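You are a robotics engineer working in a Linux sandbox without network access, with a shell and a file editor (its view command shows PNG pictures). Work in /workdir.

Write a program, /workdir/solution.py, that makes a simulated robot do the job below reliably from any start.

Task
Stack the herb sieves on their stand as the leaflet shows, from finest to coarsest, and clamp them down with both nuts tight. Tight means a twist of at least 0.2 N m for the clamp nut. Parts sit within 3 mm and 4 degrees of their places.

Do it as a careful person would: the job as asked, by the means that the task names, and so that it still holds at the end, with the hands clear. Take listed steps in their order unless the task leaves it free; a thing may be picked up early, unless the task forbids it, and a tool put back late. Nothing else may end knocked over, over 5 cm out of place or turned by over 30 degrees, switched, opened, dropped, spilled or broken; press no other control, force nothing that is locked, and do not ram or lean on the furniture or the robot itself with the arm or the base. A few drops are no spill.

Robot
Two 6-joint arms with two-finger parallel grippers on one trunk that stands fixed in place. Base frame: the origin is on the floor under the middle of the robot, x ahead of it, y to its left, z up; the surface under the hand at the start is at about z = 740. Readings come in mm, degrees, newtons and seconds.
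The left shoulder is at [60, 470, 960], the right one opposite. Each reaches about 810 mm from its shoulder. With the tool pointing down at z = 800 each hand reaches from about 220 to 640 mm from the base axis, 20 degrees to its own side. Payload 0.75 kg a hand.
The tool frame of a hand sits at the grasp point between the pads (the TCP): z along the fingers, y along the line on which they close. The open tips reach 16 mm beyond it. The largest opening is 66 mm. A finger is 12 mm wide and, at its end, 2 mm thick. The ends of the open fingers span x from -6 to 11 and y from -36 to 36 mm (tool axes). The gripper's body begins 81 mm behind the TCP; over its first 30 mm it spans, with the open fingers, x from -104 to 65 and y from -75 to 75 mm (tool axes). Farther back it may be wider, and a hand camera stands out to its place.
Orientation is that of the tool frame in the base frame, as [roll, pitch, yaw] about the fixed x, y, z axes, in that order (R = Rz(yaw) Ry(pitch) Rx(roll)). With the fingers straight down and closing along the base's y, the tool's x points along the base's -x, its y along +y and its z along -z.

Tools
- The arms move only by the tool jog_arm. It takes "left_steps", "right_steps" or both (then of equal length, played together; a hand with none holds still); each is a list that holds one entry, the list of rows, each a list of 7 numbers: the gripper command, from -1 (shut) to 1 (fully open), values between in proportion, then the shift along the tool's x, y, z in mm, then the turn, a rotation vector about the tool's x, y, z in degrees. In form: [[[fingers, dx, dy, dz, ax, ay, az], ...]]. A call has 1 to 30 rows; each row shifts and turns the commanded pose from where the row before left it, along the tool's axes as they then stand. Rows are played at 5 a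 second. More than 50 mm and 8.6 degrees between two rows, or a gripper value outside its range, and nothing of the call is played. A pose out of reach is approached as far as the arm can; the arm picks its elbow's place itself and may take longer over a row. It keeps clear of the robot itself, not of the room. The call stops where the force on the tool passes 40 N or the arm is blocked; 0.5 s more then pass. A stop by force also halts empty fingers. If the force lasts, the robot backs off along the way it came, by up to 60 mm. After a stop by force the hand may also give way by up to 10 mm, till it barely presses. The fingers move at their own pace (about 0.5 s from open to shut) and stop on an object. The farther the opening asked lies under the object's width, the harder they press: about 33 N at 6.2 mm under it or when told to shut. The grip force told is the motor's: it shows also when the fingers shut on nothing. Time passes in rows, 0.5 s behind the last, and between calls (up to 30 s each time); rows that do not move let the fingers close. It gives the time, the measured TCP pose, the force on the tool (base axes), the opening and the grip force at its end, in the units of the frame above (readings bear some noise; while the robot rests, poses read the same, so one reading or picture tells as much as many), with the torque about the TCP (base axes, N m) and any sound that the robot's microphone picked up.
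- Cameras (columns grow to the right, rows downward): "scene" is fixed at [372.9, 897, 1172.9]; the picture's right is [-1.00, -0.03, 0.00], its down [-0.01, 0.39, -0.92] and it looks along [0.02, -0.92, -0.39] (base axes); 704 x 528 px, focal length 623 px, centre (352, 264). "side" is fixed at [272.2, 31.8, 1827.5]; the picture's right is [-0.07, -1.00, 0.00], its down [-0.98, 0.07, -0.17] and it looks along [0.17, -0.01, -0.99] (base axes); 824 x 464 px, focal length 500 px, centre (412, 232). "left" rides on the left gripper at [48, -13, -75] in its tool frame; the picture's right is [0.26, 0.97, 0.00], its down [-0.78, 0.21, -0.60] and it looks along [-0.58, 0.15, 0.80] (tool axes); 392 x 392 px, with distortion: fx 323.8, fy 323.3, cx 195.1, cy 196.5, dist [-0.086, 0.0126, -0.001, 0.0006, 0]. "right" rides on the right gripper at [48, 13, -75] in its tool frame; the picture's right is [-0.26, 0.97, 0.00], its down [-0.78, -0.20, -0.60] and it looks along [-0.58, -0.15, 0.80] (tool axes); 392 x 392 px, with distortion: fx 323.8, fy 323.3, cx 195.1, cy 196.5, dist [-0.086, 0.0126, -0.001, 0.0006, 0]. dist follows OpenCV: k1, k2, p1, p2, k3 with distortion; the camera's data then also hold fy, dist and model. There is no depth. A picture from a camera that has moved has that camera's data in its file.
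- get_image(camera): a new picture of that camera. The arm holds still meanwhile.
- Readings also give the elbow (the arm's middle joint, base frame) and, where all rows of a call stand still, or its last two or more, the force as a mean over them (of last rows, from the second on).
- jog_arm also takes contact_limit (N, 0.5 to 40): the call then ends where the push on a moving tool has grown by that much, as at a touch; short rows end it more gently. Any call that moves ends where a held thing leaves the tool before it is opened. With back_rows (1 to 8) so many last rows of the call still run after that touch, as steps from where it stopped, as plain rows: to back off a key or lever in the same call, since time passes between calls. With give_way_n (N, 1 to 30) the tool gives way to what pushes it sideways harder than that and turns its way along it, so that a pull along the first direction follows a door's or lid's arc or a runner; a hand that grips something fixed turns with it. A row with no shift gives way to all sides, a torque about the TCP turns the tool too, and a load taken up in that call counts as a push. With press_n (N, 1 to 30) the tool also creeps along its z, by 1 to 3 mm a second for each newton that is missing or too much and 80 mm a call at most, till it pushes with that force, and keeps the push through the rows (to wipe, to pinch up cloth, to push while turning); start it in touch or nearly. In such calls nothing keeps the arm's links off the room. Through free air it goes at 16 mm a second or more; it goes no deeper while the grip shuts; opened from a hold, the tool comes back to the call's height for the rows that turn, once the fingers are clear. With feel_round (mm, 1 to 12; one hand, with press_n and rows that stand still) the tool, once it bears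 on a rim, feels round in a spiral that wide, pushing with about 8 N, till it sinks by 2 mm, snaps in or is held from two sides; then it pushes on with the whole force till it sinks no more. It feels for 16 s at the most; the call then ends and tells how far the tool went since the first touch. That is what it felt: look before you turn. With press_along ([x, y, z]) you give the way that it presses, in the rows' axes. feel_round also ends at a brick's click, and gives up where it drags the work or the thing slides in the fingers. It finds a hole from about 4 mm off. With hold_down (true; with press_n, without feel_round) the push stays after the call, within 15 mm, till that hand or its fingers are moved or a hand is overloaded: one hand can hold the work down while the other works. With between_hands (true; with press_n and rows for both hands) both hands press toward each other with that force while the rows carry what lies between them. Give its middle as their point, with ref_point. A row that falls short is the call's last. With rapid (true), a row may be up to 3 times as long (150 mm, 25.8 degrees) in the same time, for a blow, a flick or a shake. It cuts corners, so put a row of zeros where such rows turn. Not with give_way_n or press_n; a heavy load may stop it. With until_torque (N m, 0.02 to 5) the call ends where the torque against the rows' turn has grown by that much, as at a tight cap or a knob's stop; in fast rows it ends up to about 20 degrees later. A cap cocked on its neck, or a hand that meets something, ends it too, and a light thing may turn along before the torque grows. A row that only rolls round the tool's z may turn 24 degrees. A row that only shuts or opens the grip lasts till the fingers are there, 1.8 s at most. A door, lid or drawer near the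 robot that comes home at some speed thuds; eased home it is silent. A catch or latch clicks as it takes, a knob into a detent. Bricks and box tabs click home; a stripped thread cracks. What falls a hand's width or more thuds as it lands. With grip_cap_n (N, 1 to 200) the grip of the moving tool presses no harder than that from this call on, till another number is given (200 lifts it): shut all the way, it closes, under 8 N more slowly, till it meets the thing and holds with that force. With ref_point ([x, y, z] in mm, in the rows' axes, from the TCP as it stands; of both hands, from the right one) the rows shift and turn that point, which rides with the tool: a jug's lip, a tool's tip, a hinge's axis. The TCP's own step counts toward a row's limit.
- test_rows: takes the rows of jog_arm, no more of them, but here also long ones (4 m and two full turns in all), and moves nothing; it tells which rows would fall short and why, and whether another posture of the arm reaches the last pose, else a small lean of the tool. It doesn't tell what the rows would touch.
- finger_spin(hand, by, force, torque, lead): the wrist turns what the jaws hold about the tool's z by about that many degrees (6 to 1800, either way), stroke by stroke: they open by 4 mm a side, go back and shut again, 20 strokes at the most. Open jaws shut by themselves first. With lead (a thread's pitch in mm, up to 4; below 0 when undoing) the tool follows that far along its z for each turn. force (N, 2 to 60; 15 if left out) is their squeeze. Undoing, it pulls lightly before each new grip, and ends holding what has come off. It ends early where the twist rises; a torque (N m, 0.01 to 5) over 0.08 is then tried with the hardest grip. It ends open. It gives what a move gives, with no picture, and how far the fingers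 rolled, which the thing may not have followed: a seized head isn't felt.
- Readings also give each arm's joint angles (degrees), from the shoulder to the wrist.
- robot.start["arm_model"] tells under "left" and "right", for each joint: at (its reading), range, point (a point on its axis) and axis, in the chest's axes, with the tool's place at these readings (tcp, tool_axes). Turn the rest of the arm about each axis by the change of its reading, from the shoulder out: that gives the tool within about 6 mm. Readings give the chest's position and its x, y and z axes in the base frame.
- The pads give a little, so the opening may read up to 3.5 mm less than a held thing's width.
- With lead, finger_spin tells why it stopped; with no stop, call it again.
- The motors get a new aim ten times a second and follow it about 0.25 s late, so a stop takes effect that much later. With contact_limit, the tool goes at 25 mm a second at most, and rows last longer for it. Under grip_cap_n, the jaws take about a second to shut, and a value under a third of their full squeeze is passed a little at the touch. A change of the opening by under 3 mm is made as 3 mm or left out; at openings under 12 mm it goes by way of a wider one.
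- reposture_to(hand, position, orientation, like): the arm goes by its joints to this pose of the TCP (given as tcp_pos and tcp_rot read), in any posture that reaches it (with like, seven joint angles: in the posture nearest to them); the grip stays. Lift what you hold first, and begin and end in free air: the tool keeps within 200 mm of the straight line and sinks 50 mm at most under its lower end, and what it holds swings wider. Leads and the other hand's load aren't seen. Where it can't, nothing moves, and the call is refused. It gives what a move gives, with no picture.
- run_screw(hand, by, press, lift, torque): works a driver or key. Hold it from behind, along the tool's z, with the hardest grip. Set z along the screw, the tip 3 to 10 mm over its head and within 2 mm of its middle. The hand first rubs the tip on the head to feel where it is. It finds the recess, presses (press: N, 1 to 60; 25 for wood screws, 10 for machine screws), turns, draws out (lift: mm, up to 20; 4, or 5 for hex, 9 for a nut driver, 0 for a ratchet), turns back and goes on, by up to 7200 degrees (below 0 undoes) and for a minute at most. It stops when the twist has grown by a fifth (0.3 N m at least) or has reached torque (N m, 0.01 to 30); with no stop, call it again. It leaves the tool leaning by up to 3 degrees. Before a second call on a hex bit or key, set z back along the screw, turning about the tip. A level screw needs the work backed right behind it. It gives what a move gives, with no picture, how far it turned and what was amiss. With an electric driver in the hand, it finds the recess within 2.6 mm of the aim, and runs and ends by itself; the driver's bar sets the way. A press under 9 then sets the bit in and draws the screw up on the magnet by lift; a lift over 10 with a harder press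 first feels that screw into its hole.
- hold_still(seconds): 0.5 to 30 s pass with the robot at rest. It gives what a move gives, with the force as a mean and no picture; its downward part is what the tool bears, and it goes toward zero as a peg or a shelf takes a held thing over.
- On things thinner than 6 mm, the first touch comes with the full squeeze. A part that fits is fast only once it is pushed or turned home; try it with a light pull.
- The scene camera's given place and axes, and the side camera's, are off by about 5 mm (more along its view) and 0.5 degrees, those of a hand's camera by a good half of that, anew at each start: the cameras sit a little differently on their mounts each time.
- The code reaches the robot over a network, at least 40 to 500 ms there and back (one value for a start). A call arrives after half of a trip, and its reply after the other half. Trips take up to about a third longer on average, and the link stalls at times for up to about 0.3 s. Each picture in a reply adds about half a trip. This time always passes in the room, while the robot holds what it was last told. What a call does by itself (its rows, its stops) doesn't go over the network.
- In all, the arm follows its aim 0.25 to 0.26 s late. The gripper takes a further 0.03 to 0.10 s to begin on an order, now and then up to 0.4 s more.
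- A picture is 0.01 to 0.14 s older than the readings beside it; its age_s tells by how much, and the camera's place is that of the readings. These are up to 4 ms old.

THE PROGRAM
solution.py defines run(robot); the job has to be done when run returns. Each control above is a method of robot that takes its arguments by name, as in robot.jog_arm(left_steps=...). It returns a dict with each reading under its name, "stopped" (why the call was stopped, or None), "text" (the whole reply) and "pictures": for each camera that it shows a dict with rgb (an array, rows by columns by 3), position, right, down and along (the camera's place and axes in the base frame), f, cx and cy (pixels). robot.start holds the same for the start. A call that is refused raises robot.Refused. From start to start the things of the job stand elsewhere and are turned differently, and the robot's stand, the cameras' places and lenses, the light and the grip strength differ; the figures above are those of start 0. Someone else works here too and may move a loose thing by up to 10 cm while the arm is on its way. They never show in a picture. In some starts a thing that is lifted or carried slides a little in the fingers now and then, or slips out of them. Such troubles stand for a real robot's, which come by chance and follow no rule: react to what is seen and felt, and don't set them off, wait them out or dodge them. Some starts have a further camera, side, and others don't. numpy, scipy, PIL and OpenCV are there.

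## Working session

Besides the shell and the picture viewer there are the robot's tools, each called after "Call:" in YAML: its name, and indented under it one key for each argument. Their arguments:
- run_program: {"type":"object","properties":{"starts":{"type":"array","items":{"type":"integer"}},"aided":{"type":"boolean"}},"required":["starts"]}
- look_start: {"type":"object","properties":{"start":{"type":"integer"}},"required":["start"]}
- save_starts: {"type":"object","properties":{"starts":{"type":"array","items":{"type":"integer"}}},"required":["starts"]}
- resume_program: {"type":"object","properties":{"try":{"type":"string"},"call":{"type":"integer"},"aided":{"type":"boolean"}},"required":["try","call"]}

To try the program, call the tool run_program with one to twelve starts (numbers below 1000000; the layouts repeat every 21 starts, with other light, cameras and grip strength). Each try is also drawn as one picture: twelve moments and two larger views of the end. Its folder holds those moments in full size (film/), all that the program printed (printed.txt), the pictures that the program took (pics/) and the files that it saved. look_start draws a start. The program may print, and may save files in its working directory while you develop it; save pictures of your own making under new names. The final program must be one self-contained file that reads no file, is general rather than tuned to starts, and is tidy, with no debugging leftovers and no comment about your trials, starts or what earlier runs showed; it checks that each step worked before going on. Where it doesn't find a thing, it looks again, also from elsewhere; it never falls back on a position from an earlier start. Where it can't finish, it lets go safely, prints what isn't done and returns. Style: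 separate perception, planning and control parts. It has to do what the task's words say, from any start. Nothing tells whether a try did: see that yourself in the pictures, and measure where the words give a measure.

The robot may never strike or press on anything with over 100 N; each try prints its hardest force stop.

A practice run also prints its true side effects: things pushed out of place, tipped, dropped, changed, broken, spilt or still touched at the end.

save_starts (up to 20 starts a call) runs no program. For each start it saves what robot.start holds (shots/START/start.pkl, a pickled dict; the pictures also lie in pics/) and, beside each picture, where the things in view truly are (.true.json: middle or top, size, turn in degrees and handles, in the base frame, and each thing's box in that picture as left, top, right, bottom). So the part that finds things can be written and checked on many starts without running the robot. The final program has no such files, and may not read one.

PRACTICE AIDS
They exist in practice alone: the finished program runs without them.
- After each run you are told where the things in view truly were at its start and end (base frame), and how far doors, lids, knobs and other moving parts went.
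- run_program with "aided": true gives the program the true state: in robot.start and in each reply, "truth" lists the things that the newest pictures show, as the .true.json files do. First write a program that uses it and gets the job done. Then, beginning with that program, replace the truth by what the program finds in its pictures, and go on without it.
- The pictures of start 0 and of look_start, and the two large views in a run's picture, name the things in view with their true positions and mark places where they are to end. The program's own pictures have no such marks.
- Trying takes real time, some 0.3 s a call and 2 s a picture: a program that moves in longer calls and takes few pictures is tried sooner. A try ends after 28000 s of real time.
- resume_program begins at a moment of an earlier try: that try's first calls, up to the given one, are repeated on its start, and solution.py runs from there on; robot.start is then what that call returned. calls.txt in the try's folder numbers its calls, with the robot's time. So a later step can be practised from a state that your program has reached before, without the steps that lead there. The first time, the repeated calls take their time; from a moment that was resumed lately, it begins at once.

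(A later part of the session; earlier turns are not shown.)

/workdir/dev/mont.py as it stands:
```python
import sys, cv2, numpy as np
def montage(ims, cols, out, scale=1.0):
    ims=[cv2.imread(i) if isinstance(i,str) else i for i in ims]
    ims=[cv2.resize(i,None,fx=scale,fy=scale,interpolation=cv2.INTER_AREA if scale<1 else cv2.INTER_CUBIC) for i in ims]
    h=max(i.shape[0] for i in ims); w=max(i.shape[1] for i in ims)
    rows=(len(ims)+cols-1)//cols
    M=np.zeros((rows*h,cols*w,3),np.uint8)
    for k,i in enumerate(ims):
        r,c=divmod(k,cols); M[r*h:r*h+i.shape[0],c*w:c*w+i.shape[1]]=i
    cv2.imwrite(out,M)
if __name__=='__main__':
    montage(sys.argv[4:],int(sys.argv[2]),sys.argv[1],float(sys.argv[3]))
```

View /workdir/v/a.png

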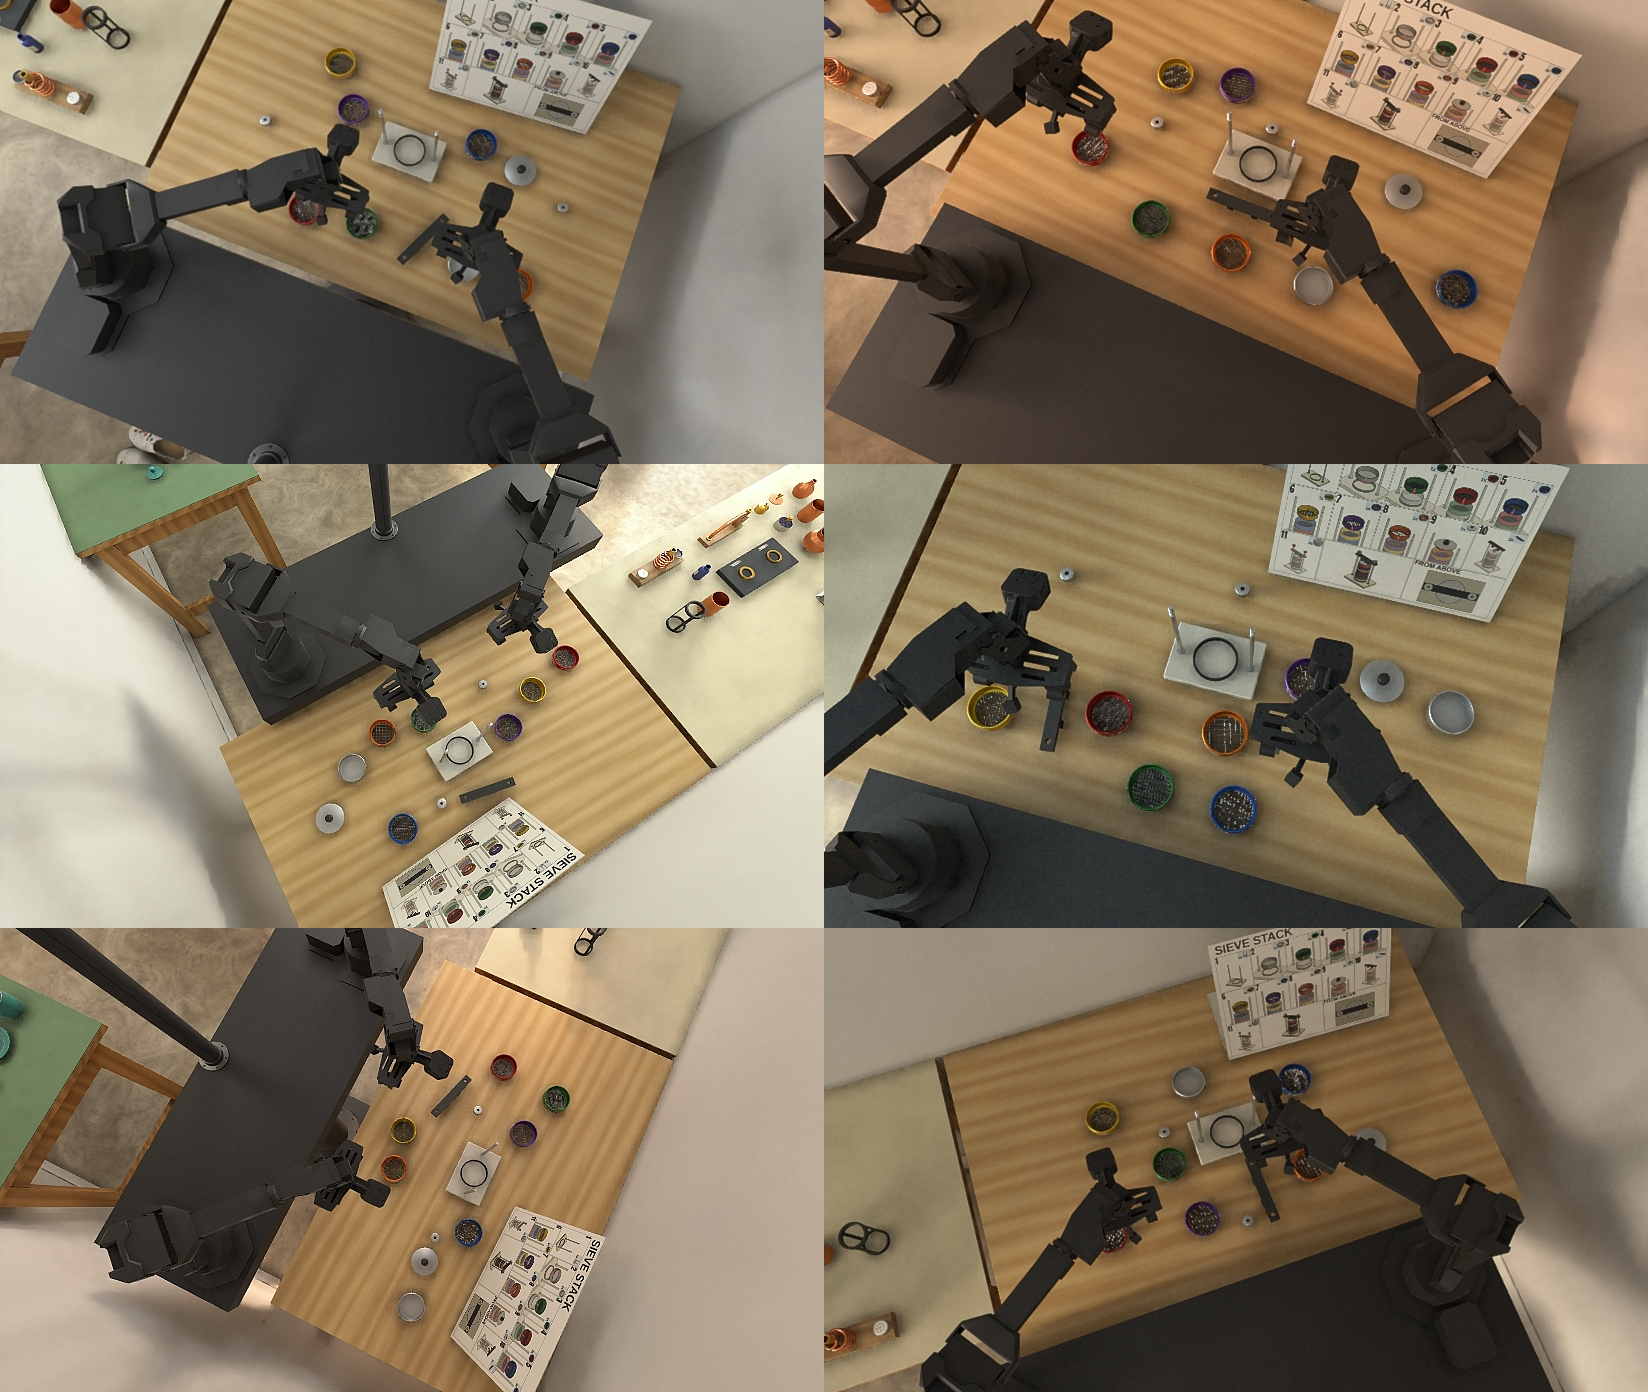

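Call:
look_start:
  start: 9

```text
time: 0.0
left_tcp_pos: [317.5, 155.3, 1041.9]
left_tcp_rot: [179.3, -0.6, 179.8]
left_contact_force: [0.8, 0.2, 0.3]
left_wrist_torque: [-0.01, -0.04, 0.01]
left_opening: 65.9
left_gripper_force: 0.1
left_joint angles: [50.7, 9.8, 0.0, 80.9, 0.0, 90.2, 50.5]
left_elbow: [130.2, 385.0, 1244.8]
right_tcp_pos: [326.6, -132.0, 1013.9]
right_tcp_rot: [-179.2, -0.6, -179.8]
right_contact_force: [0.2, -0.8, 0.2]
right_wrist_torque: [0.04, -0.02, -0.01]
right_opening: 65.9
right_gripper_force: 0.1
right_joint angles: [51.7, 14.9, 0.0, 79.2, 0.1, 87.0, 51.4]
right_elbow: [143.1, -363.9, 1235.0]
chest position: [0.0, -0.1, 959.9]
chest axes: [[1.0, 0.0, 0.0], [0.0, 1.0, 0.0], [0.0, 0.0, 1.0]]
pictures: runs/003_start9/pics/000_scene.png, runs/003_start9/pics/000_right.png, runs/003_start9/pics/000_left.png, runs/003_start9/pics/000_side.png
```

View /workdir/runs/003_start9/pics/000_scene.png

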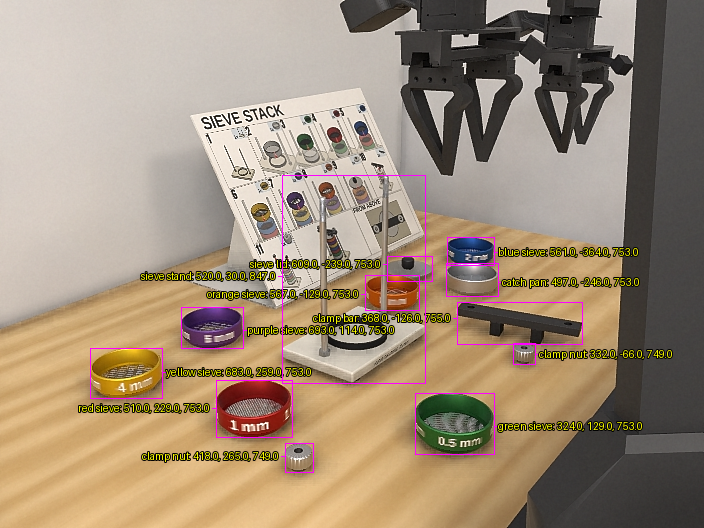

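```bash
cd /workdir; python3 - <<'EOF'
import cv2
a=cv2.imread('shots/9/pics/000_scene.png')
cv2.imwrite('v/a.png',cv2.resize(a[70:420,100:560],None,fx=3.5,fy=3.5,interpolation=cv2.INTER_CUBIC))
EOF
```

```text
(no output)
```

View /workdir/v/a.png

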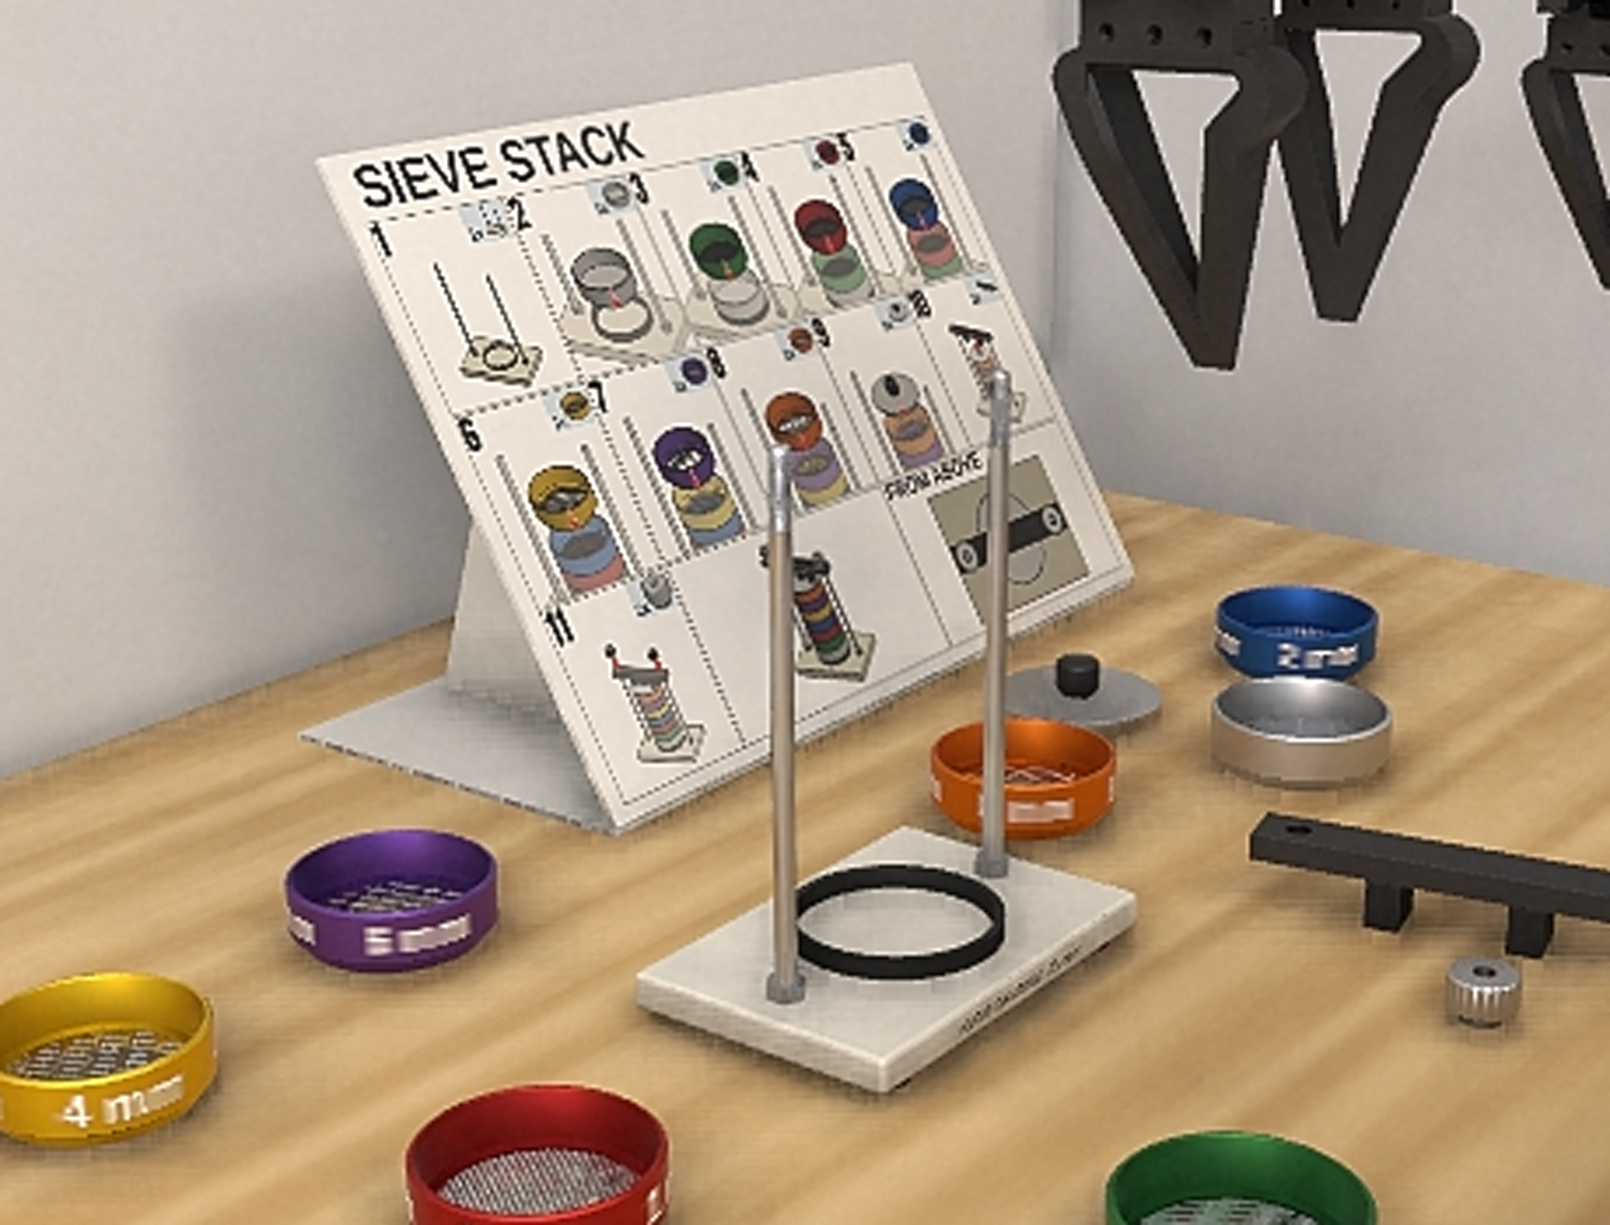

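```bash
cd /workdir; cat > dev/truth.py <<'EOF'
import json,glob,pickle,numpy as np
def layout(s):
    T={}
    for f in glob.glob(f'/workdir/shots/{s}/pics/*.true.json'):
        for t in json.load(open(f))['things']:
            T[(t['name'],tuple(t['centre']))]=t
    return list(T.values())
def start(s): return pickle.load(open(f'/workdir/shots/{s}/start.pkl','rb'))
EOF
python3 - <<'EOF'
import sys; sys.path.insert(0,'dev')
from truth import *
L=np.array([60,470]);R=np.array([60,-470])
for s in range(21):
    T=layout(s); st=[t for t in T if t['name']=='sieve stand'][0]; c=np.array(st['centre'][:2])
    d=lambda p:(int(np.linalg.norm(p-L)),int(np.linalg.norm(p-R)))
    print(s,c,'centre',d(c),'rodL',d(c+[0,65]),'rodR',d(c-[0,65]), 'parts', sorted(min(d(np.array(t['centre'][:2]))) for t in T if t['name'] not in('sieve stand','leaflet')), 'bar', [(d(np.array(t['centre'][:2])),t['yaw']) for t in T if t['name']=='clamp bar'])
EOF
```

```text
0 [570. -20.] centre (707, 680) rodL (663, 724) rodR (753, 639) parts [385, 467, 477, 487, 495, 496, 508, 526, 623, 623, 628] bar [((496, 649), -170.0)]
1 [570. -20.] centre (707, 680) rodL (663, 724) rodR (753, 639) parts [302, 363, 409, 459, 468, 513, 534, 591, 643, 656, 707] bar [((678, 459), 155.0)]
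2 [520.  80.] centre (603, 717) rodL (563, 768) rodR (647, 668) parts [348, 354, 381, 435, 486, 489, 537, 583, 597, 671, 673] bar [((537, 649), -88.0)]
3 [520.  30.] centre (636, 679) rodL (593, 728) rodR (683, 633) parts [300, 348, 361, 423, 432, 496, 528, 541, 559, 586, 596] bar [((541, 634), -103.0)]
4 [570.  30.] centre (673, 714) rodL (633, 761) rodR (717, 670) parts [359, 434, 444, 450, 489, 506, 531, 546, 617, 627, 690] bar [((603, 531), 139.0)]
5 [ 520. -170.] centre (788, 549) rodL (736, 587) rodR (841, 516) parts [328, 345, 419, 432, 446, 545, 562, 568, 585, 663, 666] bar [((868, 666), -103.0)]
6 [ 520. -170.] centre (788, 549) rodL (736, 587) rodR (841, 516) parts [325, 352, 404, 406, 440, 505, 543, 623, 672, 697, 701] bar [((735, 404), -177.0)]
7 [520.  30.] centre (636, 679) rodL (593, 728) rodR (683, 633) parts [305, 395, 402, 444, 471, 485, 500, 521, 529, 597, 637] bar [((710, 471), -75.0)]
8 [520. -70.] centre (709, 609) rodL (661, 654) rodR (760, 569) parts [302, 322, 410, 463, 466, 512, 519, 592, 623, 656, 708] bar [((665, 519), 77.0)]
9 [520.  30.] centre (636, 679) rodL (593, 728) rodR (683, 633) parts [412, 431, 461, 487, 491, 510, 512, 595, 611, 657, 726] bar [((670, 461), -169.0)]
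10 [570. -70.] centre (742, 648) rodL (696, 690) rodR (791, 610) parts [352, 430, 432, 462, 486, 512, 538, 566, 573, 654, 707] bar [((734, 462), 38.0)]
11 [520.  30.] centre (636, 679) rodL (593, 728) rodR (683, 633) parts [304, 407, 429, 484, 487, 514, 536, 558, 563, 647, 666] bar [((536, 620), 61.0)]
12 [520. 130.] centre (572, 756) rodL (535, 808) rodR (612, 705) parts [271, 316, 363, 367, 489, 505, 515, 550, 586, 635, 700] bar [((316, 896), 8.0)]
13 [520.  30.] centre (636, 679) rodL (593, 728) rodR (683, 633) parts [313, 340, 363, 481, 488, 545, 554, 574, 580, 631, 684] bar [((574, 624), -87.0)]
14 [570. -20.] centre (707, 680) rodL (663, 724) rodR (753, 639) parts [395, 445, 456, 482, 484, 503, 565, 581, 582, 584, 714] bar [((484, 558), 59.0)]
15 [520.  80.] centre (603, 717) rodL (563, 768) rodR (647, 668) parts [258, 285, 348, 400, 420, 506, 562, 574, 642, 650, 662] bar [((420, 796), -41.0)]
16 [520.  30.] centre (636, 679) rodL (593, 728) rodR (683, 633) parts [253, 369, 422, 449, 458, 482, 510, 569, 627, 663, 710] bar [((663, 935), 22.0)]
17 [520.  30.] centre (636, 679) rodL (593, 728) rodR (683, 633) parts [325, 329, 377, 464, 469, 476, 487, 544, 572, 624, 674] bar [((544, 655), -90.0)]
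18 [620.  30.] centre (712, 750) rodL (673, 795) rodR (754, 709) parts [474, 515, 520, 531, 554, 563, 576, 605, 696, 702, 703] bar [((474, 791), 73.0)]
19 [520.  30.] centre (636, 679) rodL (593, 728) rodR (683, 633) parts [256, 330, 408, 439, 483, 490, 490, 522, 552, 583, 652] bar [((588, 483), 162.0)]
20 [570.  30.] centre (673, 714) rodL (633, 761) rodR (717, 670) parts [372, 468, 469, 482, 495, 563, 575, 614, 636, 647, 672] bar [((614, 634), 99.0)]
```

```bash
cd /workdir; cat > dev/base.py <<'EOF'
import math, pickle, time
import numpy as np, cv2
from scipy.spatial.transform import Rotation as Rot
np.set_printoptions(precision=1, suppress=True, linewidth=200)
def rpy(a): return Rot.from_euler('xyz', a, degrees=True).as_matrix()
def rv(a): return Rot.from_rotvec(np.radians(a)).as_matrix()
def vec(R): return np.degrees(Rot.from_matrix(R).as_rotvec())
DOWN = np.diag([-1., 1., -1.])
def tool(heading=0, tilt=0, roll=0):
    return rv([0,0,heading]) @ rv([0,-tilt,0]) @ DOWN @ rv([0,0,roll])
class Log:
    def __init__(s, robot): s.r=robot; s.log=[('start',{},robot.start)]; s.start=robot.start; s.Refused=robot.Refused
    def __getattr__(s,n):
        f=getattr(s.r,n)
        def g(**k):
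            t=time.time(); o=f(**k); s.log.append((n,k,o)); return o
        return g
    def save(s,name='log.pkl'): pickle.dump(s.log,open(name,'wb'))
class Arm:
    def __init__(s, robot, h):
        s.r=robot; s.h=h; s.rd=robot.start; s.p,s.R=s.meas(); s.g=1.0
    def meas(s): return np.array(s.rd[s.h+'_tcp_pos']), rpy(s.rd[s.h+'_tcp_rot'])
    def rows(s,p,R,g,step=25,ang=6):
        d=np.array(p,float)-s.p; w=vec(s.R.T@R)
        n=max(1,int(math.ceil(max(np.linalg.norm(d)/step,np.linalg.norm(w)/ang))))
        out=[];Rc=s.R
        for i in range(n):
            out.append([g]+list(Rc.T@d/n)+list(w/n)); Rc=Rc@rv(w/n)
        return [[float(x) for x in r] for r in out]
    def go(s,p,R=None,g=None,step=25,ang=6,still=0,quiet=False,**k):
        R=s.R if R is None else R; s.g=s.g if g is None else g
        rows=s.rows(p,R,s.g,step,ang)+[[s.g,0,0,0,0,0,0]]*still
        for i in range(0,len(rows),30):
            s.rd=s.r.jog_arm(**{s.h+'_steps':[rows[i:i+30]]},**k)
            if s.rd['stopped']: break
        s.p=np.array(p,float); s.R=R
        if not quiet: s.show()
        return s.rd
    def show(s,tag=''):
        m,M=s.meas()
        print(tag,s.h,'t',s.rd['time'],'cmd',s.p,'err',m-s.p,'rot',vec(M@s.R.T),'F',s.rd[s.h+'_contact_force'],'T',s.rd[s.h+'_wrist_torque'],'open',s.rd[s.h+'_opening'],'q',s.rd[s.h+'_joint angles'],s.rd['stopped'] or '',list(s.rd.get('pictures',{})))
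EOF
cat > dev/e1.py <<'EOF'
def run(robot):
    r=Log(robot); L=Arm(r,'left'); R=Arm(r,'right')
    try:
        o=L.go(L.p); print(o['text']); print(list(o))
        L.go(L.p)
        L.go([387,265,950],tool(0,0)); 
        o=r.get_image(camera='left'); print(o['text']); print(list(o))
        L.go([400,265,880],tool(0,0)); r.get_image(camera='left')
        L.go([400,265,820],tool(0,-20)); r.get_image(camera='left')
        L.go([370,265,810],tool(0,20)); r.get_image(camera='left')
        L.go([370,265,850],tool(0,0))
        for d in ([1,0,0],[1,0,0],[1,0,0],[1,0,0],[-1,0,0],[-1,0,0],[-1,0,0],[-1,0,0],[-1,0,0],[0,1,0],[0,1,0],[0,1,0],[0,1,0],[0,-2,0],[0,-2,0],[0,-2,0],[0,0,2],[0,0,2],[0,0,2],[0,0,2],[0,0,-2],[0,0,-2],[0,0,-2],[0,0,-2],[0,0,-2]):
            L.go(L.p+d)
        L.go([500,255,800],tool(0,0)); r.get_image(camera='left')
        L.go([490,255,780],tool(0,20)); r.get_image(camera='left')
        L.go([400,200,850],tool(0,0))
        L.go([383,110,850],tool(-70,0)); r.get_image(camera='left')
        L.go([383,130,800],tool(-70,20)); r.get_image(camera='left')
        L.go([400,130,1000],tool(-45,20))
        L.go([540,80,990],tool(-45,35)); r.get_image(camera='left')
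        r.get_image(camera='scene')
        L.go([400,200,1000],tool(0,0))
        R.go([386,-121,820],tool(0,0)); r.get_image(camera='right')
        R.go([366,-121,800],tool(0,25)); r.get_image(camera='right')
        R.go([486,-302,850],tool(0,0)); r.get_image(camera='right')
        R.go([476,-302,800],tool(0,25)); r.get_image(camera='right')
        R.go([400,-200,900],tool(20,10))
        R.go([510,-50,810],tool(25,30)); r.get_image(camera='right')
        r.get_image(camera='scene')
        R.go([480,-60,940],tool(25,30)); r.get_image(camera='right')
        r.get_image(camera='scene')
        o=r.test_rows(right_steps=[[[1,0,0,400,0,0,0]]]); print(o)
    finally:
        r.save()
EOF
cat dev/base.py dev/e1.py > solution.py
```

```text
(no output)
```

Call:
run_program:
  starts: [0]
  aided: true

```text
start 0: the program ran to its end; ended at 68 s after 66 calls; force stops 0; side effects: none; picture: runs/004_start0/film.png
truly, at the start (base frame, mm): catch pan middle [496.0, -302.0, 753.0], turned 66.0 degrees; green sieve middle [645.0, 239.0, 753.0], turned 104.0 degrees; red sieve middle [387.0, 265.0, 753.0], turned 95.0 degrees; blue sieve middle [617.0, -189.0, 753.0], turned -161.0 degrees; yellow sieve middle [562.0, 388.0, 753.0], turned -147.0 degrees; purple sieve middle [579.0, 124.0, 753.0], turned -97.0 degrees; orange sieve middle [500.0, -180.0, 753.0], turned -90.0 degrees; sieve lid middle [386.0, -121.0, 753.0], turned 40.0 degrees; clamp bar middle [383.0, 93.0, 755.0], turned -170.0 degrees; clamp nut middle [506.0, 255.0, 749.0], turned -75.0 degrees; clamp nut middle [542.0, -394.0, 749.0], turned -166.0 degrees; sieve stand middle [570.0, -20.0, 847.0], turned -90.0 degrees
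truly, at the end (base frame, mm): catch pan middle [496.0, -302.0, 753.0], turned 66.0 degrees; green sieve middle [645.0, 239.0, 753.0], turned 104.0 degrees; red sieve middle [387.0, 265.0, 753.0], turned 95.0 degrees; blue sieve middle [617.0, -189.0, 753.0], turned -161.0 degrees; yellow sieve middle [562.0, 388.0, 753.0], turned -147.0 degrees; purple sieve middle [579.0, 124.0, 753.0], turned -97.0 degrees; orange sieve middle [500.0, -180.0, 753.0], turned -90.0 degrees; sieve lid middle [386.0, -121.0, 753.0], turned 40.0 degrees; clamp bar middle [383.0, 93.0, 755.0], turned -170.0 degrees; clamp nut middle [506.0, 255.0, 749.0], turned -75.0 degrees; clamp nut middle [542.0, -394.0, 749.0], turned -166.0 degrees; sieve stand middle [570.0, -20.0, 847.0], turned -90.0 degrees; leaflet middle [846.0, -147.0, 873.0], turned -99.0 degrees
5] T [-0.15, 0.24, -0.1] open 65.9 q [46.3, 45.6, 0.0, 72.4, -17.9, 35.6, 33.7]  []
 right t 67.0 cmd [480. -60. 940.] err [  1.3  -2.4 -13.6] rot [-0.9  1.  -0.1] F [4.9, 6.3, -5.6] T [0.18, -0.22, 0.06] open 65.9 q [47.9, 31.8, 0.0, 74.1, -15.0, 48.5, 30.2]  []
{'stopped': None, 'text': 'right hand would fall short: row 1 (row 1: joint 2 at its end (1 is at the shoulder); short by 189.0 mm and 0.0 degrees; no clear posture reaches the last pose from here)', 'right hand would fall short': 'row 1 (row 1: joint 2 at its end (1 is at the shoulder); short by 189.0 mm and 0.0 degrees; no clear posture reaches the last pose from here)', 'truth': [{'name': 'catch pan', 'centre': [496.0, -302.0, 753.0], 'size': [80.0, 80.0, 26.0], 'yaw': 66.0, 'tilt': 0, 'foot_top_z': [740.0, 766.0]}, {'name': 'green sieve', 'centre': [645.0, 239.0, 753.0], 'size': [80.0, 80.0, 26.0], 'yaw': 104.0, 'tilt': 0, 'foot_top_z': [740.0, 766.0]}, {'name': 'red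 sieve', 'centre': [387.0, 265.0, 753.0], 'size': [80.0, 80.0, 26.0], 'yaw': 95.0, 'tilt': 0, 'foot_top_z': [740.0, 766.0]}, {'name': 'blue sieve', 'centre': [617.0, -189.0, 753.0], 'size': [80.0, 80.0, 26.0], 'yaw': -161.0, 'tilt': 0, 'foot_top_z': [740.0, 766.0]}, {'name': 'yellow sieve', 'centre': [562.0, 388.0, 753.0], 'size': [80.0, 80.0, 26.0], 'yaw': -147.0, 'tilt': 0, 'foot_top_z': [740.0, 766.0]}, {'name': 'purple sieve', 'centre': [579.0, 124.0, 753.0], 'size': [80.0, 80.0, 26.0], 'yaw': -97.0, 'tilt': 0, 'foot_top_z': [740.0, 766.0]}, {'name': 'orange sieve', 'centre': [500.0, -180.0, 753.0], 'size': [80.0, 80.0, 26.0], 'yaw': -90.0, 'tilt': 0, 'foot_top_z': [740.0, 766.0]}, {'name': 'sieve lid', 'centre': [386.0, -121.0, 753.0], 'size': [79.0, 79.0, 27.0], 'yaw': 40.0, 'tilt': 0, 'foot_top_z': [740.0, 767.0]}, {'name': 'clamp bar', 'centre': [383.0, 93.0, 755.0], 'size': [160.0, 24.0, 31.0], 'yaw': -170.0, 'tilt': 0, 'foot_top_z': [740.0, 771.0]}, {'name': 'clamp nut', 'centre': [506.0, 255.0, 749.0], 'size': [27.0, 25.0, 18.0], 'yaw': -75.0, 'tilt': 0, 'foot_top_z': [740.0, 758.0]}, {'name': 'clamp nut', 'centre': [542.0, -394.0, 749.0], 'size': [27.0, 25.0, 18.0], 'yaw': -166.0, 'tilt': 0, 'foot_top_z': [740.0, 758.0]}, {'name': 'sieve stand', 'centre': [570.0, -20.0, 847.0], 'size': [164.0, 110.0, 214.0], 'yaw': -90.0, 'tilt': 0, 'foot_top_z': [740.0, 954.0]}, {'name': 'leaflet', 'centre': [846.0, -147.0, 873.0], 'size': [420.0, 193.0, 265.0], 'yaw': -99.0, 'tilt': 0, 'foot_top_z': [740.0, 1005.0]}], 'pictures': {}}
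```

```bash
cd /workdir; ls runs/004_start0 runs/004_start0/pics | head -80; cut -c1-260 runs/004_start0/printed.txt | head -100
```

```text
runs/004_start0:
calls.txt
film
film.png
log.pkl
pics
printed.txt
solution.py

runs/004_start0/pics:
000_left.json
000_left.png
000_right.json
000_right.png
000_scene.json
000_scene.png
000_side.json
000_side.png
004_left.json
004_left.png
007_left.json
007_left.png
009_left.json
009_left.png
011_left.json
011_left.png
044_left.json
044_left.png
046_left.json
046_left.png
050_left.json
050_left.png
052_left.json
052_left.png
056_left.json
056_left.png
057_scene.json
057_scene.png
061_right.json
061_right.png
063_right.json
063_right.png
065_right.json
065_right.png
068_right.json
068_right.png
071_right.json
071_right.png
072_scene.json
072_scene.png
074_right.json
074_right.png
075_scene.json
075_scene.png
 left t 1.4 cmd [ 327.9  130.8 1019.4] err [-0.2 -0.3  0.1] rot [0. 0. 0.] F [-2.9, 4.0, -2.3] T [-0.13, -0.21, 0.01] open 65.9 q [51.7, 15.2, 0.0, 77.7, 0.1, 88.1, 51.5]  []
time: 1.4
left_tcp_pos: [327.7, 130.5, 1019.5]
left_tcp_rot: [179.3, -0.6, 179.8]
left_contact_force: [-2.9, 4.0, -2.3]
left_mean force: [-2.96, 3.18, -2.37]
left_wrist_torque: [-0.13, -0.21, 0.01]
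left_opening: 65.9
left_gripper_force: 0.1
left_joint angles: [51.7, 15.2, 0.0, 77.7, 0.1, 88.1, 51.5]
left_elbow: [144.0, 363.0, 1234.1]
right_tcp_pos: [322.7, -141.8, 1062.6]
right_tcp_rot: [-179.6, -0.6, -179.7]
right_contact_force: [1.1, 1.0, 1.9]
right_mean force: [1.05, 1.5, 1.49]
right_wrist_torque: [-0.15, -0.02, -0.03]
right_opening: 65.9
right_gripper_force: 0.1
right_joint angles: [51.2, 12.6, 0.0, 73.1, 0.2, 95.1, 50.9]
right_elbow: [137.9, -373.9, 1240.0]
left joints allow a turn about the tool's z of: [220.0, -120.0]
chest position: [0.0, -0.0, 959.9]
chest axes: [[1.0, 0.0, 0.0], [0.0, 1.0, 0.0], [0.0, 0.0, 1.0]]
['stopped', 'text', 'time', 'left_tcp_pos', 'left_tcp_rot', 'left_contact_force', 'left_mean force', 'left_wrist_torque', 'left_opening', 'left_gripper_force', 'left_joint angles', 'left_elbow', 'right_tcp_pos', 'right_tcp_rot', 'right_contact_force', 'right_m
 left t 2.2 cmd [ 327.9  130.8 1019.4] err [-0.2 -0.3  0.1] rot [0. 0. 0.] F [-3.4, 3.3, -3.2] T [-0.09, -0.21, 0.02] open 65.9 q [51.7, 15.2, 0.0, 77.7, 0.1, 88.1, 51.5]  []
 left t 4.3 cmd [387. 265. 950.] err [ 0.8 -1.5 -3.1] rot [ 0.3  0.8 -0.1] F [10.8, -7.4, -0.3] T [0.21, 0.17, -0.03] open 65.9 q [32.1, 9.3, 0.0, 100.1, 0.2, 71.5, 31.9]  []
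taken
['stopped', 'text', 'taken', 'truth', 'pictures']
 left t 5.7 cmd [400. 265. 880.] err [ 2.  -3.5  5.2] rot [-0.5 -0.4 -0.2] F [2.1, -1.3, 4.4] T [0.15, 0.18, -0.01] open 65.9 q [31.2, 15.5, 0.0, 104.1, 0.3, 59.9, 30.8]  []
 left t 7.4 cmd [400. 265. 820.] err [-0.3 -1.9  1.3] rot [-0.4 -0.4  0. ] F [-10.6, 5.9, 0.6] T [0.01, -0.27, -0.04] open 65.9 q [26.8, 32.2, 0.0, 92.9, 9.5, 72.6, 22.5]  []
 left t 9.6 cmd [370. 265. 810.] err [ 1.1 -1.  -3.7] rot [-0.   0.5  0.5] F [7.9, -6.6, -5.2] T [0.15, 0.13, 0.12] open 65.9 q [40.2, 15.6, 0.0, 127.0, -30.2, 25.6, 66.8]  []
 left t 11.2 cmd [370. 265. 850.] err [-2.3 -1.  -0.5] rot [-0.3 -0.2 -0.3] F [-6.8, 4.1, -1.2] T [-0.03, -0.18, -0.07] open 65.9 q [33.7, 14.7, 0.0, 113.6, 0.2, 51.5, 33.3]  []
 left t 12.1 cmd [371. 265. 850.] err [-2.6 -0.8  0.4] rot [-0.4  0.  -0.2] F [-8.1, 4.6, 0.0] T [-0.09, -0.28, -0.02] open 65.9 q [33.5, 14.7, 0.0, 113.4, 0.4, 51.8, 33.0]  []
 left t 12.9 cmd [372. 265. 850.] err [-2.8 -1.3  1.2] rot [-0.4 -0.1 -0.2] F [-8.3, 5.5, -0.4] T [-0.11, -0.31, -0.01] open 65.9 q [33.5, 14.7, 0.0, 113.1, 0.4, 51.9, 33.0]  []
 left t 13.8 cmd [373. 265. 850.] err [-2.4 -1.5  1.3] rot [-0.4 -0.1 -0.2] F [-8.4, 5.1, 0.9] T [-0.07, -0.3, -0.04] open 65.9 q [33.4, 14.9, 0.0, 112.9, 0.4, 52.0, 32.9]  []
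 left t 14.6 cmd [374. 265. 850.] err [-2.3 -0.6  1.6] rot [-0.4 -0.1 -0.2] F [-8.1, 5.4, 0.9] T [-0.06, -0.28, -0.04] open 65.9 q [33.3, 14.9, 0.0, 112.7, 0.4, 52.1, 32.8]  []
 left t 15.5 cmd [373. 265. 850.] err [-1.2 -0.7  1.5] rot [-0.4 -0.1 -0.2] F [-5.1, 3.8, 2.3] T [0.03, -0.04, -0.05] open 65.9 q [33.3, 15.0, 0.0, 112.7, 0.4, 52.1, 32.8]  []
 left t 16.3 cmd [372. 265. 850.] err [-0.1 -0.8  1.5] rot [-0.4 -0.1 -0.2] F [-2.4, 2.7, -0.3] T [-0.03, -0.13, -0.03] open 65.9 q [33.3, 15.0, 0.0, 112.7, 0.4, 52.1, 32.8]  []
 left t 17.2 cmd [371. 265. 850.] err [ 0.9 -0.8  1.5] rot [-0.4 -0.1 -0.2] F [0.1, 0.5, 0.2] T [0.05, -0.08, -0.09] open 65.9 q [33.3, 15.0, 0.0, 112.7, 0.4, 52.1, 32.8]  []
 left t 18.0 cmd [370. 265. 850.] err [ 1.8 -0.8  1.5] rot [-0.4 -0.1 -0.2] F [5.3, -4.3, 0.8] T [0.13, 0.09, -0.04] open 65.9 q [33.3, 15.0, 0.0, 112.7, 0.4, 52.1, 32.8]  []
 left t 18.8 cmd [369. 265. 850.] err [ 1.3 -0.9  0.6] rot [-0.4  0.1 -0.1] F [5.1, -3.2, 0.4] T [0.2, 0.15, -0.08] open 65.9 q [33.4, 15.0, 0.0, 112.9, 0.4, 52.1, 33.0]  []
 left t 19.7 cmd [369. 266. 850.] err [ 0.6 -1.8  0.2] rot [-0.3  0.1 -0.1] F [6.1, -3.1, 0.7] T [0.23, 0.24, -0.08] open 65.9 q [33.4, 15.0, 0.0, 113.0, 0.4, 51.9, 33.0]  []
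 left t 20.5 cmd [369. 267. 850.] err [ 0.3 -2.7  0. ] rot [-0.3  0.1 -0.1] F [5.5, -3.7, 0.0] T [0.18, 0.14, -0.03] open 65.9 q [33.4, 15.0, 0.0, 113.1, 0.4, 51.9, 33.0]  []
 left t 21.4 cmd [369. 268. 850.] err [-0.4 -2.9 -1. ] rot [-0.2  0.2 -0.2] F [7.2, -4.9, 0.0] T [0.2, 0.18, 0.02] open 65.9 q [33.4, 15.0, 0.0, 113.3, 0.4, 51.9, 32.9]  []
 left t 22.2 cmd [369. 269. 850.] err [-0.4 -3.1 -1. ] rot [-0.2  0.3 -0.2] F [7.8, -5.7, -1.3] T [0.22, 0.21, -0.02] open 65.9 q [33.3, 14.9, 0.0, 113.3, 0.5, 51.9, 32.8]  []
 left t 23.1 cmd [369. 267. 850.] err [-0.5 -1.  -1.1] rot [-0.2  0.3 -0.2] F [3.6, -3.3, -0.9] T [0.18, 0.15, -0.04] open 65.9 q [33.3, 14.9, 0.0, 113.4, 0.5, 51.9, 32.8]  []
 left t 23.9 cmd [369. 265. 850.] err [-0.6  0.9 -1. ] rot [-0.2  0.3 -0.1] F [1.4, 0.6, -0.6] T [0.12, 0.09, -0.06] open 65.9 q [33.3, 14.9, 0.0, 113.4, 0.5, 51.8, 32.8]  []
 left t 24.7 cmd [369. 263. 850.] err [-1.5  1.7 -1.2] rot [-0.2  0.3 -0.1] F [-3.4, 2.9, -1.4] T [0.02, -0.07, -0.05] open 65.9 q [33.6, 14.9, 0.0, 113.4, 0.5, 51.8, 33.1]  []
 left t 25.6 cmd [369. 263. 852.] err [-1.9  1.9 -3. ] rot [-0.1  0.4 -0.1] F [-2.8, 1.3, -3.5] T [-0.13, -0.27, -0.02] open 65.9 q [33.6, 14.9, 0.0, 113.3, 0.5, 52.0, 33.1]  []
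 left t 26.4 cmd [369. 263. 854.] err [-3.   1.7 -4.7] rot [ 0.   0.6 -0.1] F [-2.5, 2.1, -5.7] T [-0.16, -0.29, -0.03] open 65.9 q [33.6, 14.9, 0.0, 113.3, 0.5, 52.4, 33.2]  []
 left t 27.4 cmd [369. 263. 856.] err [-3.3  2.  -5.8] rot [ 0.1  0.8 -0.1] F [-1.1, 0.0, -6.7] T [-0.12, -0.26, -0.03] open 65.9 q [33.6, 14.9, 0.0, 113.1, 0.5, 52.8, 33.2]  []
 left t 28.3 cmd [369. 263. 858.] err [-3.1  2.1 -7.3] rot [ 0.2  1.  -0.1] F [-0.3, 0.4, -7.8] T [-0.14, -0.27, -0.02] open 65.9 q [33.6, 14.9, 0.0, 113.0, 0.5, 53.1, 33.2]  []
 left t 29.1 cmd [369. 263. 856.] err [-2.9  1.9 -5. ] rot [ 0.2  0.9 -0.1] F [1.1, -0.6, -5.1] T [0.07, 0.0, -0.01] open 65.9 q [33.6, 14.9, 0.0, 113.0, 0.5, 53.1, 33.2]  []
 left t 30.0 cmd [369. 263. 854.] err [-2.2  1.3 -2.8] rot [ 0.1  0.7 -0.1] F [-0.5, 1.9, -2.5] T [0.2, 0.24, -0.04] open 65.9 q [33.7, 14.8, 0.0, 112.9, 0.5, 52.9, 33.2]  []
 left t 30.8 cmd [369. 263. 852.] err [-1.1  0.5 -0.5] rot [-0.2  0.4 -0.1] F [-0.6, 0.8, 0.4] T [0.17, 0.25, -0.05] open 65.9 q [33.7, 14.8, 0.0, 112.9, 0.5, 52.5, 33.2]  []
 left t 31.7 cmd [369. 263. 850.] err [-0.1 -0.3  1.4] rot [-0.3  0.1 -0.1] F [-0.9, -0.4, 1.6] T [0.22, 0.25, -0.05] open 65.9 q [33.7, 14.8, 0.0, 112.9, 0.5, 52.2, 33.2]  []
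 left t 32.5 cmd [369. 263. 848.] err [ 0.6 -0.8  3.2] rot [-0.5 -0.2 -0.1] F [0.0, 0.5, 2.7] T [0.22, 0.26, -0.02] open 65.9 q [33.7, 14.8, 0.0, 112.9, 0.5, 51.8, 33.2]  []
 left t 34.3 cmd [500. 255. 800.] err [-2.8 -0.6  2.8] rot [-0.5  0.1 -0.1] F [-11.3, 3.9, 1.6] T [-0.02, -0.27, 0.01] open 65.9 q [26.1, 38.0, 0.0, 83.6, 0.5, 58.3, 25.6]  []
 left t 36.1 cmd [490. 255. 780.] err [-1.3  0.1 -7.6] rot [0.2 1.1 0.5] F [10.6, -6.4, -6.1] T [0.1, 0.18, 0.1] open 65.9 q [30.7, 33.4, 0.0, 102.6, -20.3, 29.2, 47.6]  []
 left t 38.1 cmd [400. 200. 850.] err [-2.4  1.7 -9. ] rot [0.8 1.  0.1] F [1.6, 0.6, -7.7] T [-0.13, -0.26, -0.02] open 65.9 q [38.4, 25.8, 0.0, 97.3, 0.0, 58.2, 38.4]  []
 left t 41.4 cmd [383. 110. 850.] err [-0.6  0.6  1.6] rot [0.1 0.  0.4] F [-4.6, 4.9, 1.3] T [0.12, 0.18, 0.08] open 65.9 q [48.1, 32.7, 0.0, 82.7, -0.1, 64.7, -21.5]  []
 left t 43.1 cmd [383. 130. 800.] err [-0.5 -0.8 -6.4] rot [ 0.7  0.9 -0.1] F [8.2, -8.0, -5.4] T [0.19, 0.22, -0.1] open 65.9 q [42.7, 29.1, 0.0, 105.5, 18.3, 29.9, -42.0]  []
 left t 45.8 cmd [ 400.  130. 1000.] err [ -0.5   2.8 -11.5] rot [ 0.8  0.8 -0. ] F [1.5, -0.7, -6.1] T [-0.22, -0.14, 0.01] open 65.9 q [44.8, 12.1, 0.0, 90.0, 0.1, 59.1, -0.3]  []
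 left t 47.6 cmd [540.  80. 990.] err [-2.7  2.8 -1.8] rot [0.2 0.4 0.1] F [-13.1, 8.9, -2.4] T [0.18, 0.13, -0.04] open 65.9 q [37.6, 30.7, 0.0, 66.0, 5.7, 49.2, -9.7]  []
 left t 50.6 cmd [ 400.  200. 1000.] err [ 2.8 -2.8 -5.5] rot [ 0.1  0.3 -0.5] F [12.4, -9.4, 1.4] T [-0.12, -0.25, -0.02] open 65.9 q [38.5, 16.3, 0.0, 80.7, 0.1, 83.3, 37.9]  []
 right t 53.5 cmd [ 386. -121.  820.] err [-0.1  1.6  5.1] rot [ 0.3 -0.2  0.1] F [-1.4, -1.9, 3.8] T [-0.15, 0.14, 0.02] open 65.9 q [47.0, 34.1, 0.0, 85.9, 0.1, 59.6, 46.8]  []
 right t 55.3 cmd [ 366. -121.  800.] err [ 0.1 -0.5 -6.1] rot [-0.5  0.6 -0.5] F [7.2, 11.0, -7.2] T [-0.22, 0.1, -0.14] open 65.9 q [57.4, 30.6, 0.0, 104.4, -35.6, 37.4, 85.0]  []
 right t 58.0 cmd [ 486. -302.  850.] err [-3.   0.3  2.6] rot [ 0.3 -0.  -0.1] F [-9.7, -3.3, 0.9] T [0.0, -0.24, 0.02] open 65.9 q [21.5, 27.8, 0.0, 91.2, 0.4, 61.0, 21.5]  []
 right t 59.8 cmd [ 476. -302.  800.] err [ 0.   0.5 -4.6] rot [ 0.2  1.3 -0.5] F [8.9, 4.9, -5.7] T [-0.1, 0.18, -0.13] open 65.9 q [26.7, 25.1, 0.0, 114.4, -29.4, 21.7, 52.9]  []
 right t 62.0 cmd [ 400. -200.  900.] err [ -2.9  -4.1 -10.1] rot [-0.6  0.7 -0.3] F [0.7, 0.3, -7.6] T [0.12, -0.26, 0.06] open 65.9 q [39.8, 15.5, 0.0, 103.6, -4.2, 52.4, 22.3]  []
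 right t 64.7 cmd [510. -50. 810.] err [-0.8 -2.1  3. ] rot [-0.1  0.5 -0.3] F [-5.1, -4.4, 3.5] T [-0.15, 0.24, -0.1] open 65.9 q [46.3, 45.6, 0.0, 72.4, -17.9, 35.6, 33.7]  []
 right t 67.0 cmd [480. -60. 940.] err [  1.3  -2.4 -13.6] rot [-0.9  1.  -0.1] F [4.9, 6.3, -5.6] T [0.18, -0.22, 0.06] open 65.9 q [47.9, 31.8, 0.0, 74.1, -15.0, 48.5, 30.2]  []
{'stopped': None, 'text': 'right hand would fall short: row 1 (row 1: joint 2 at its end (1 is at the shoulder); short by 189.0 mm and 0.0 degrees; no clear posture reaches the last pose from here)', 'right hand would fall short': 'row 1 (row 1: joint 2 at its
```

```bash
cd /workdir; P=runs/004_start0/pics; python3 dev/mont.py v/a.png 4 1.2 $P/{004,007,009,011,044,046,050,052,056}_left.png $P/{061,063,065,068,071,074}_right.png; cat runs/004_start0/calls.txt | head -20
```

```text
1 1.4 s jog_arm
2 2.2 s jog_arm
3 4.3 s jog_arm
4 4.4 s get_image
5 5.7 s jog_arm
6 5.9 s get_image
7 7.4 s jog_arm
8 7.5 s get_image
9 9.6 s jog_arm
10 9.7 s get_image
11 11.2 s jog_arm
12 12.1 s jog_arm
13 12.9 s jog_arm
14 13.8 s jog_arm
15 14.6 s jog_arm
16 15.5 s jog_arm
17 16.3 s jog_arm
18 17.2 s jog_arm
19 18.0 s jog_arm
20 18.8 s jog_arm
```

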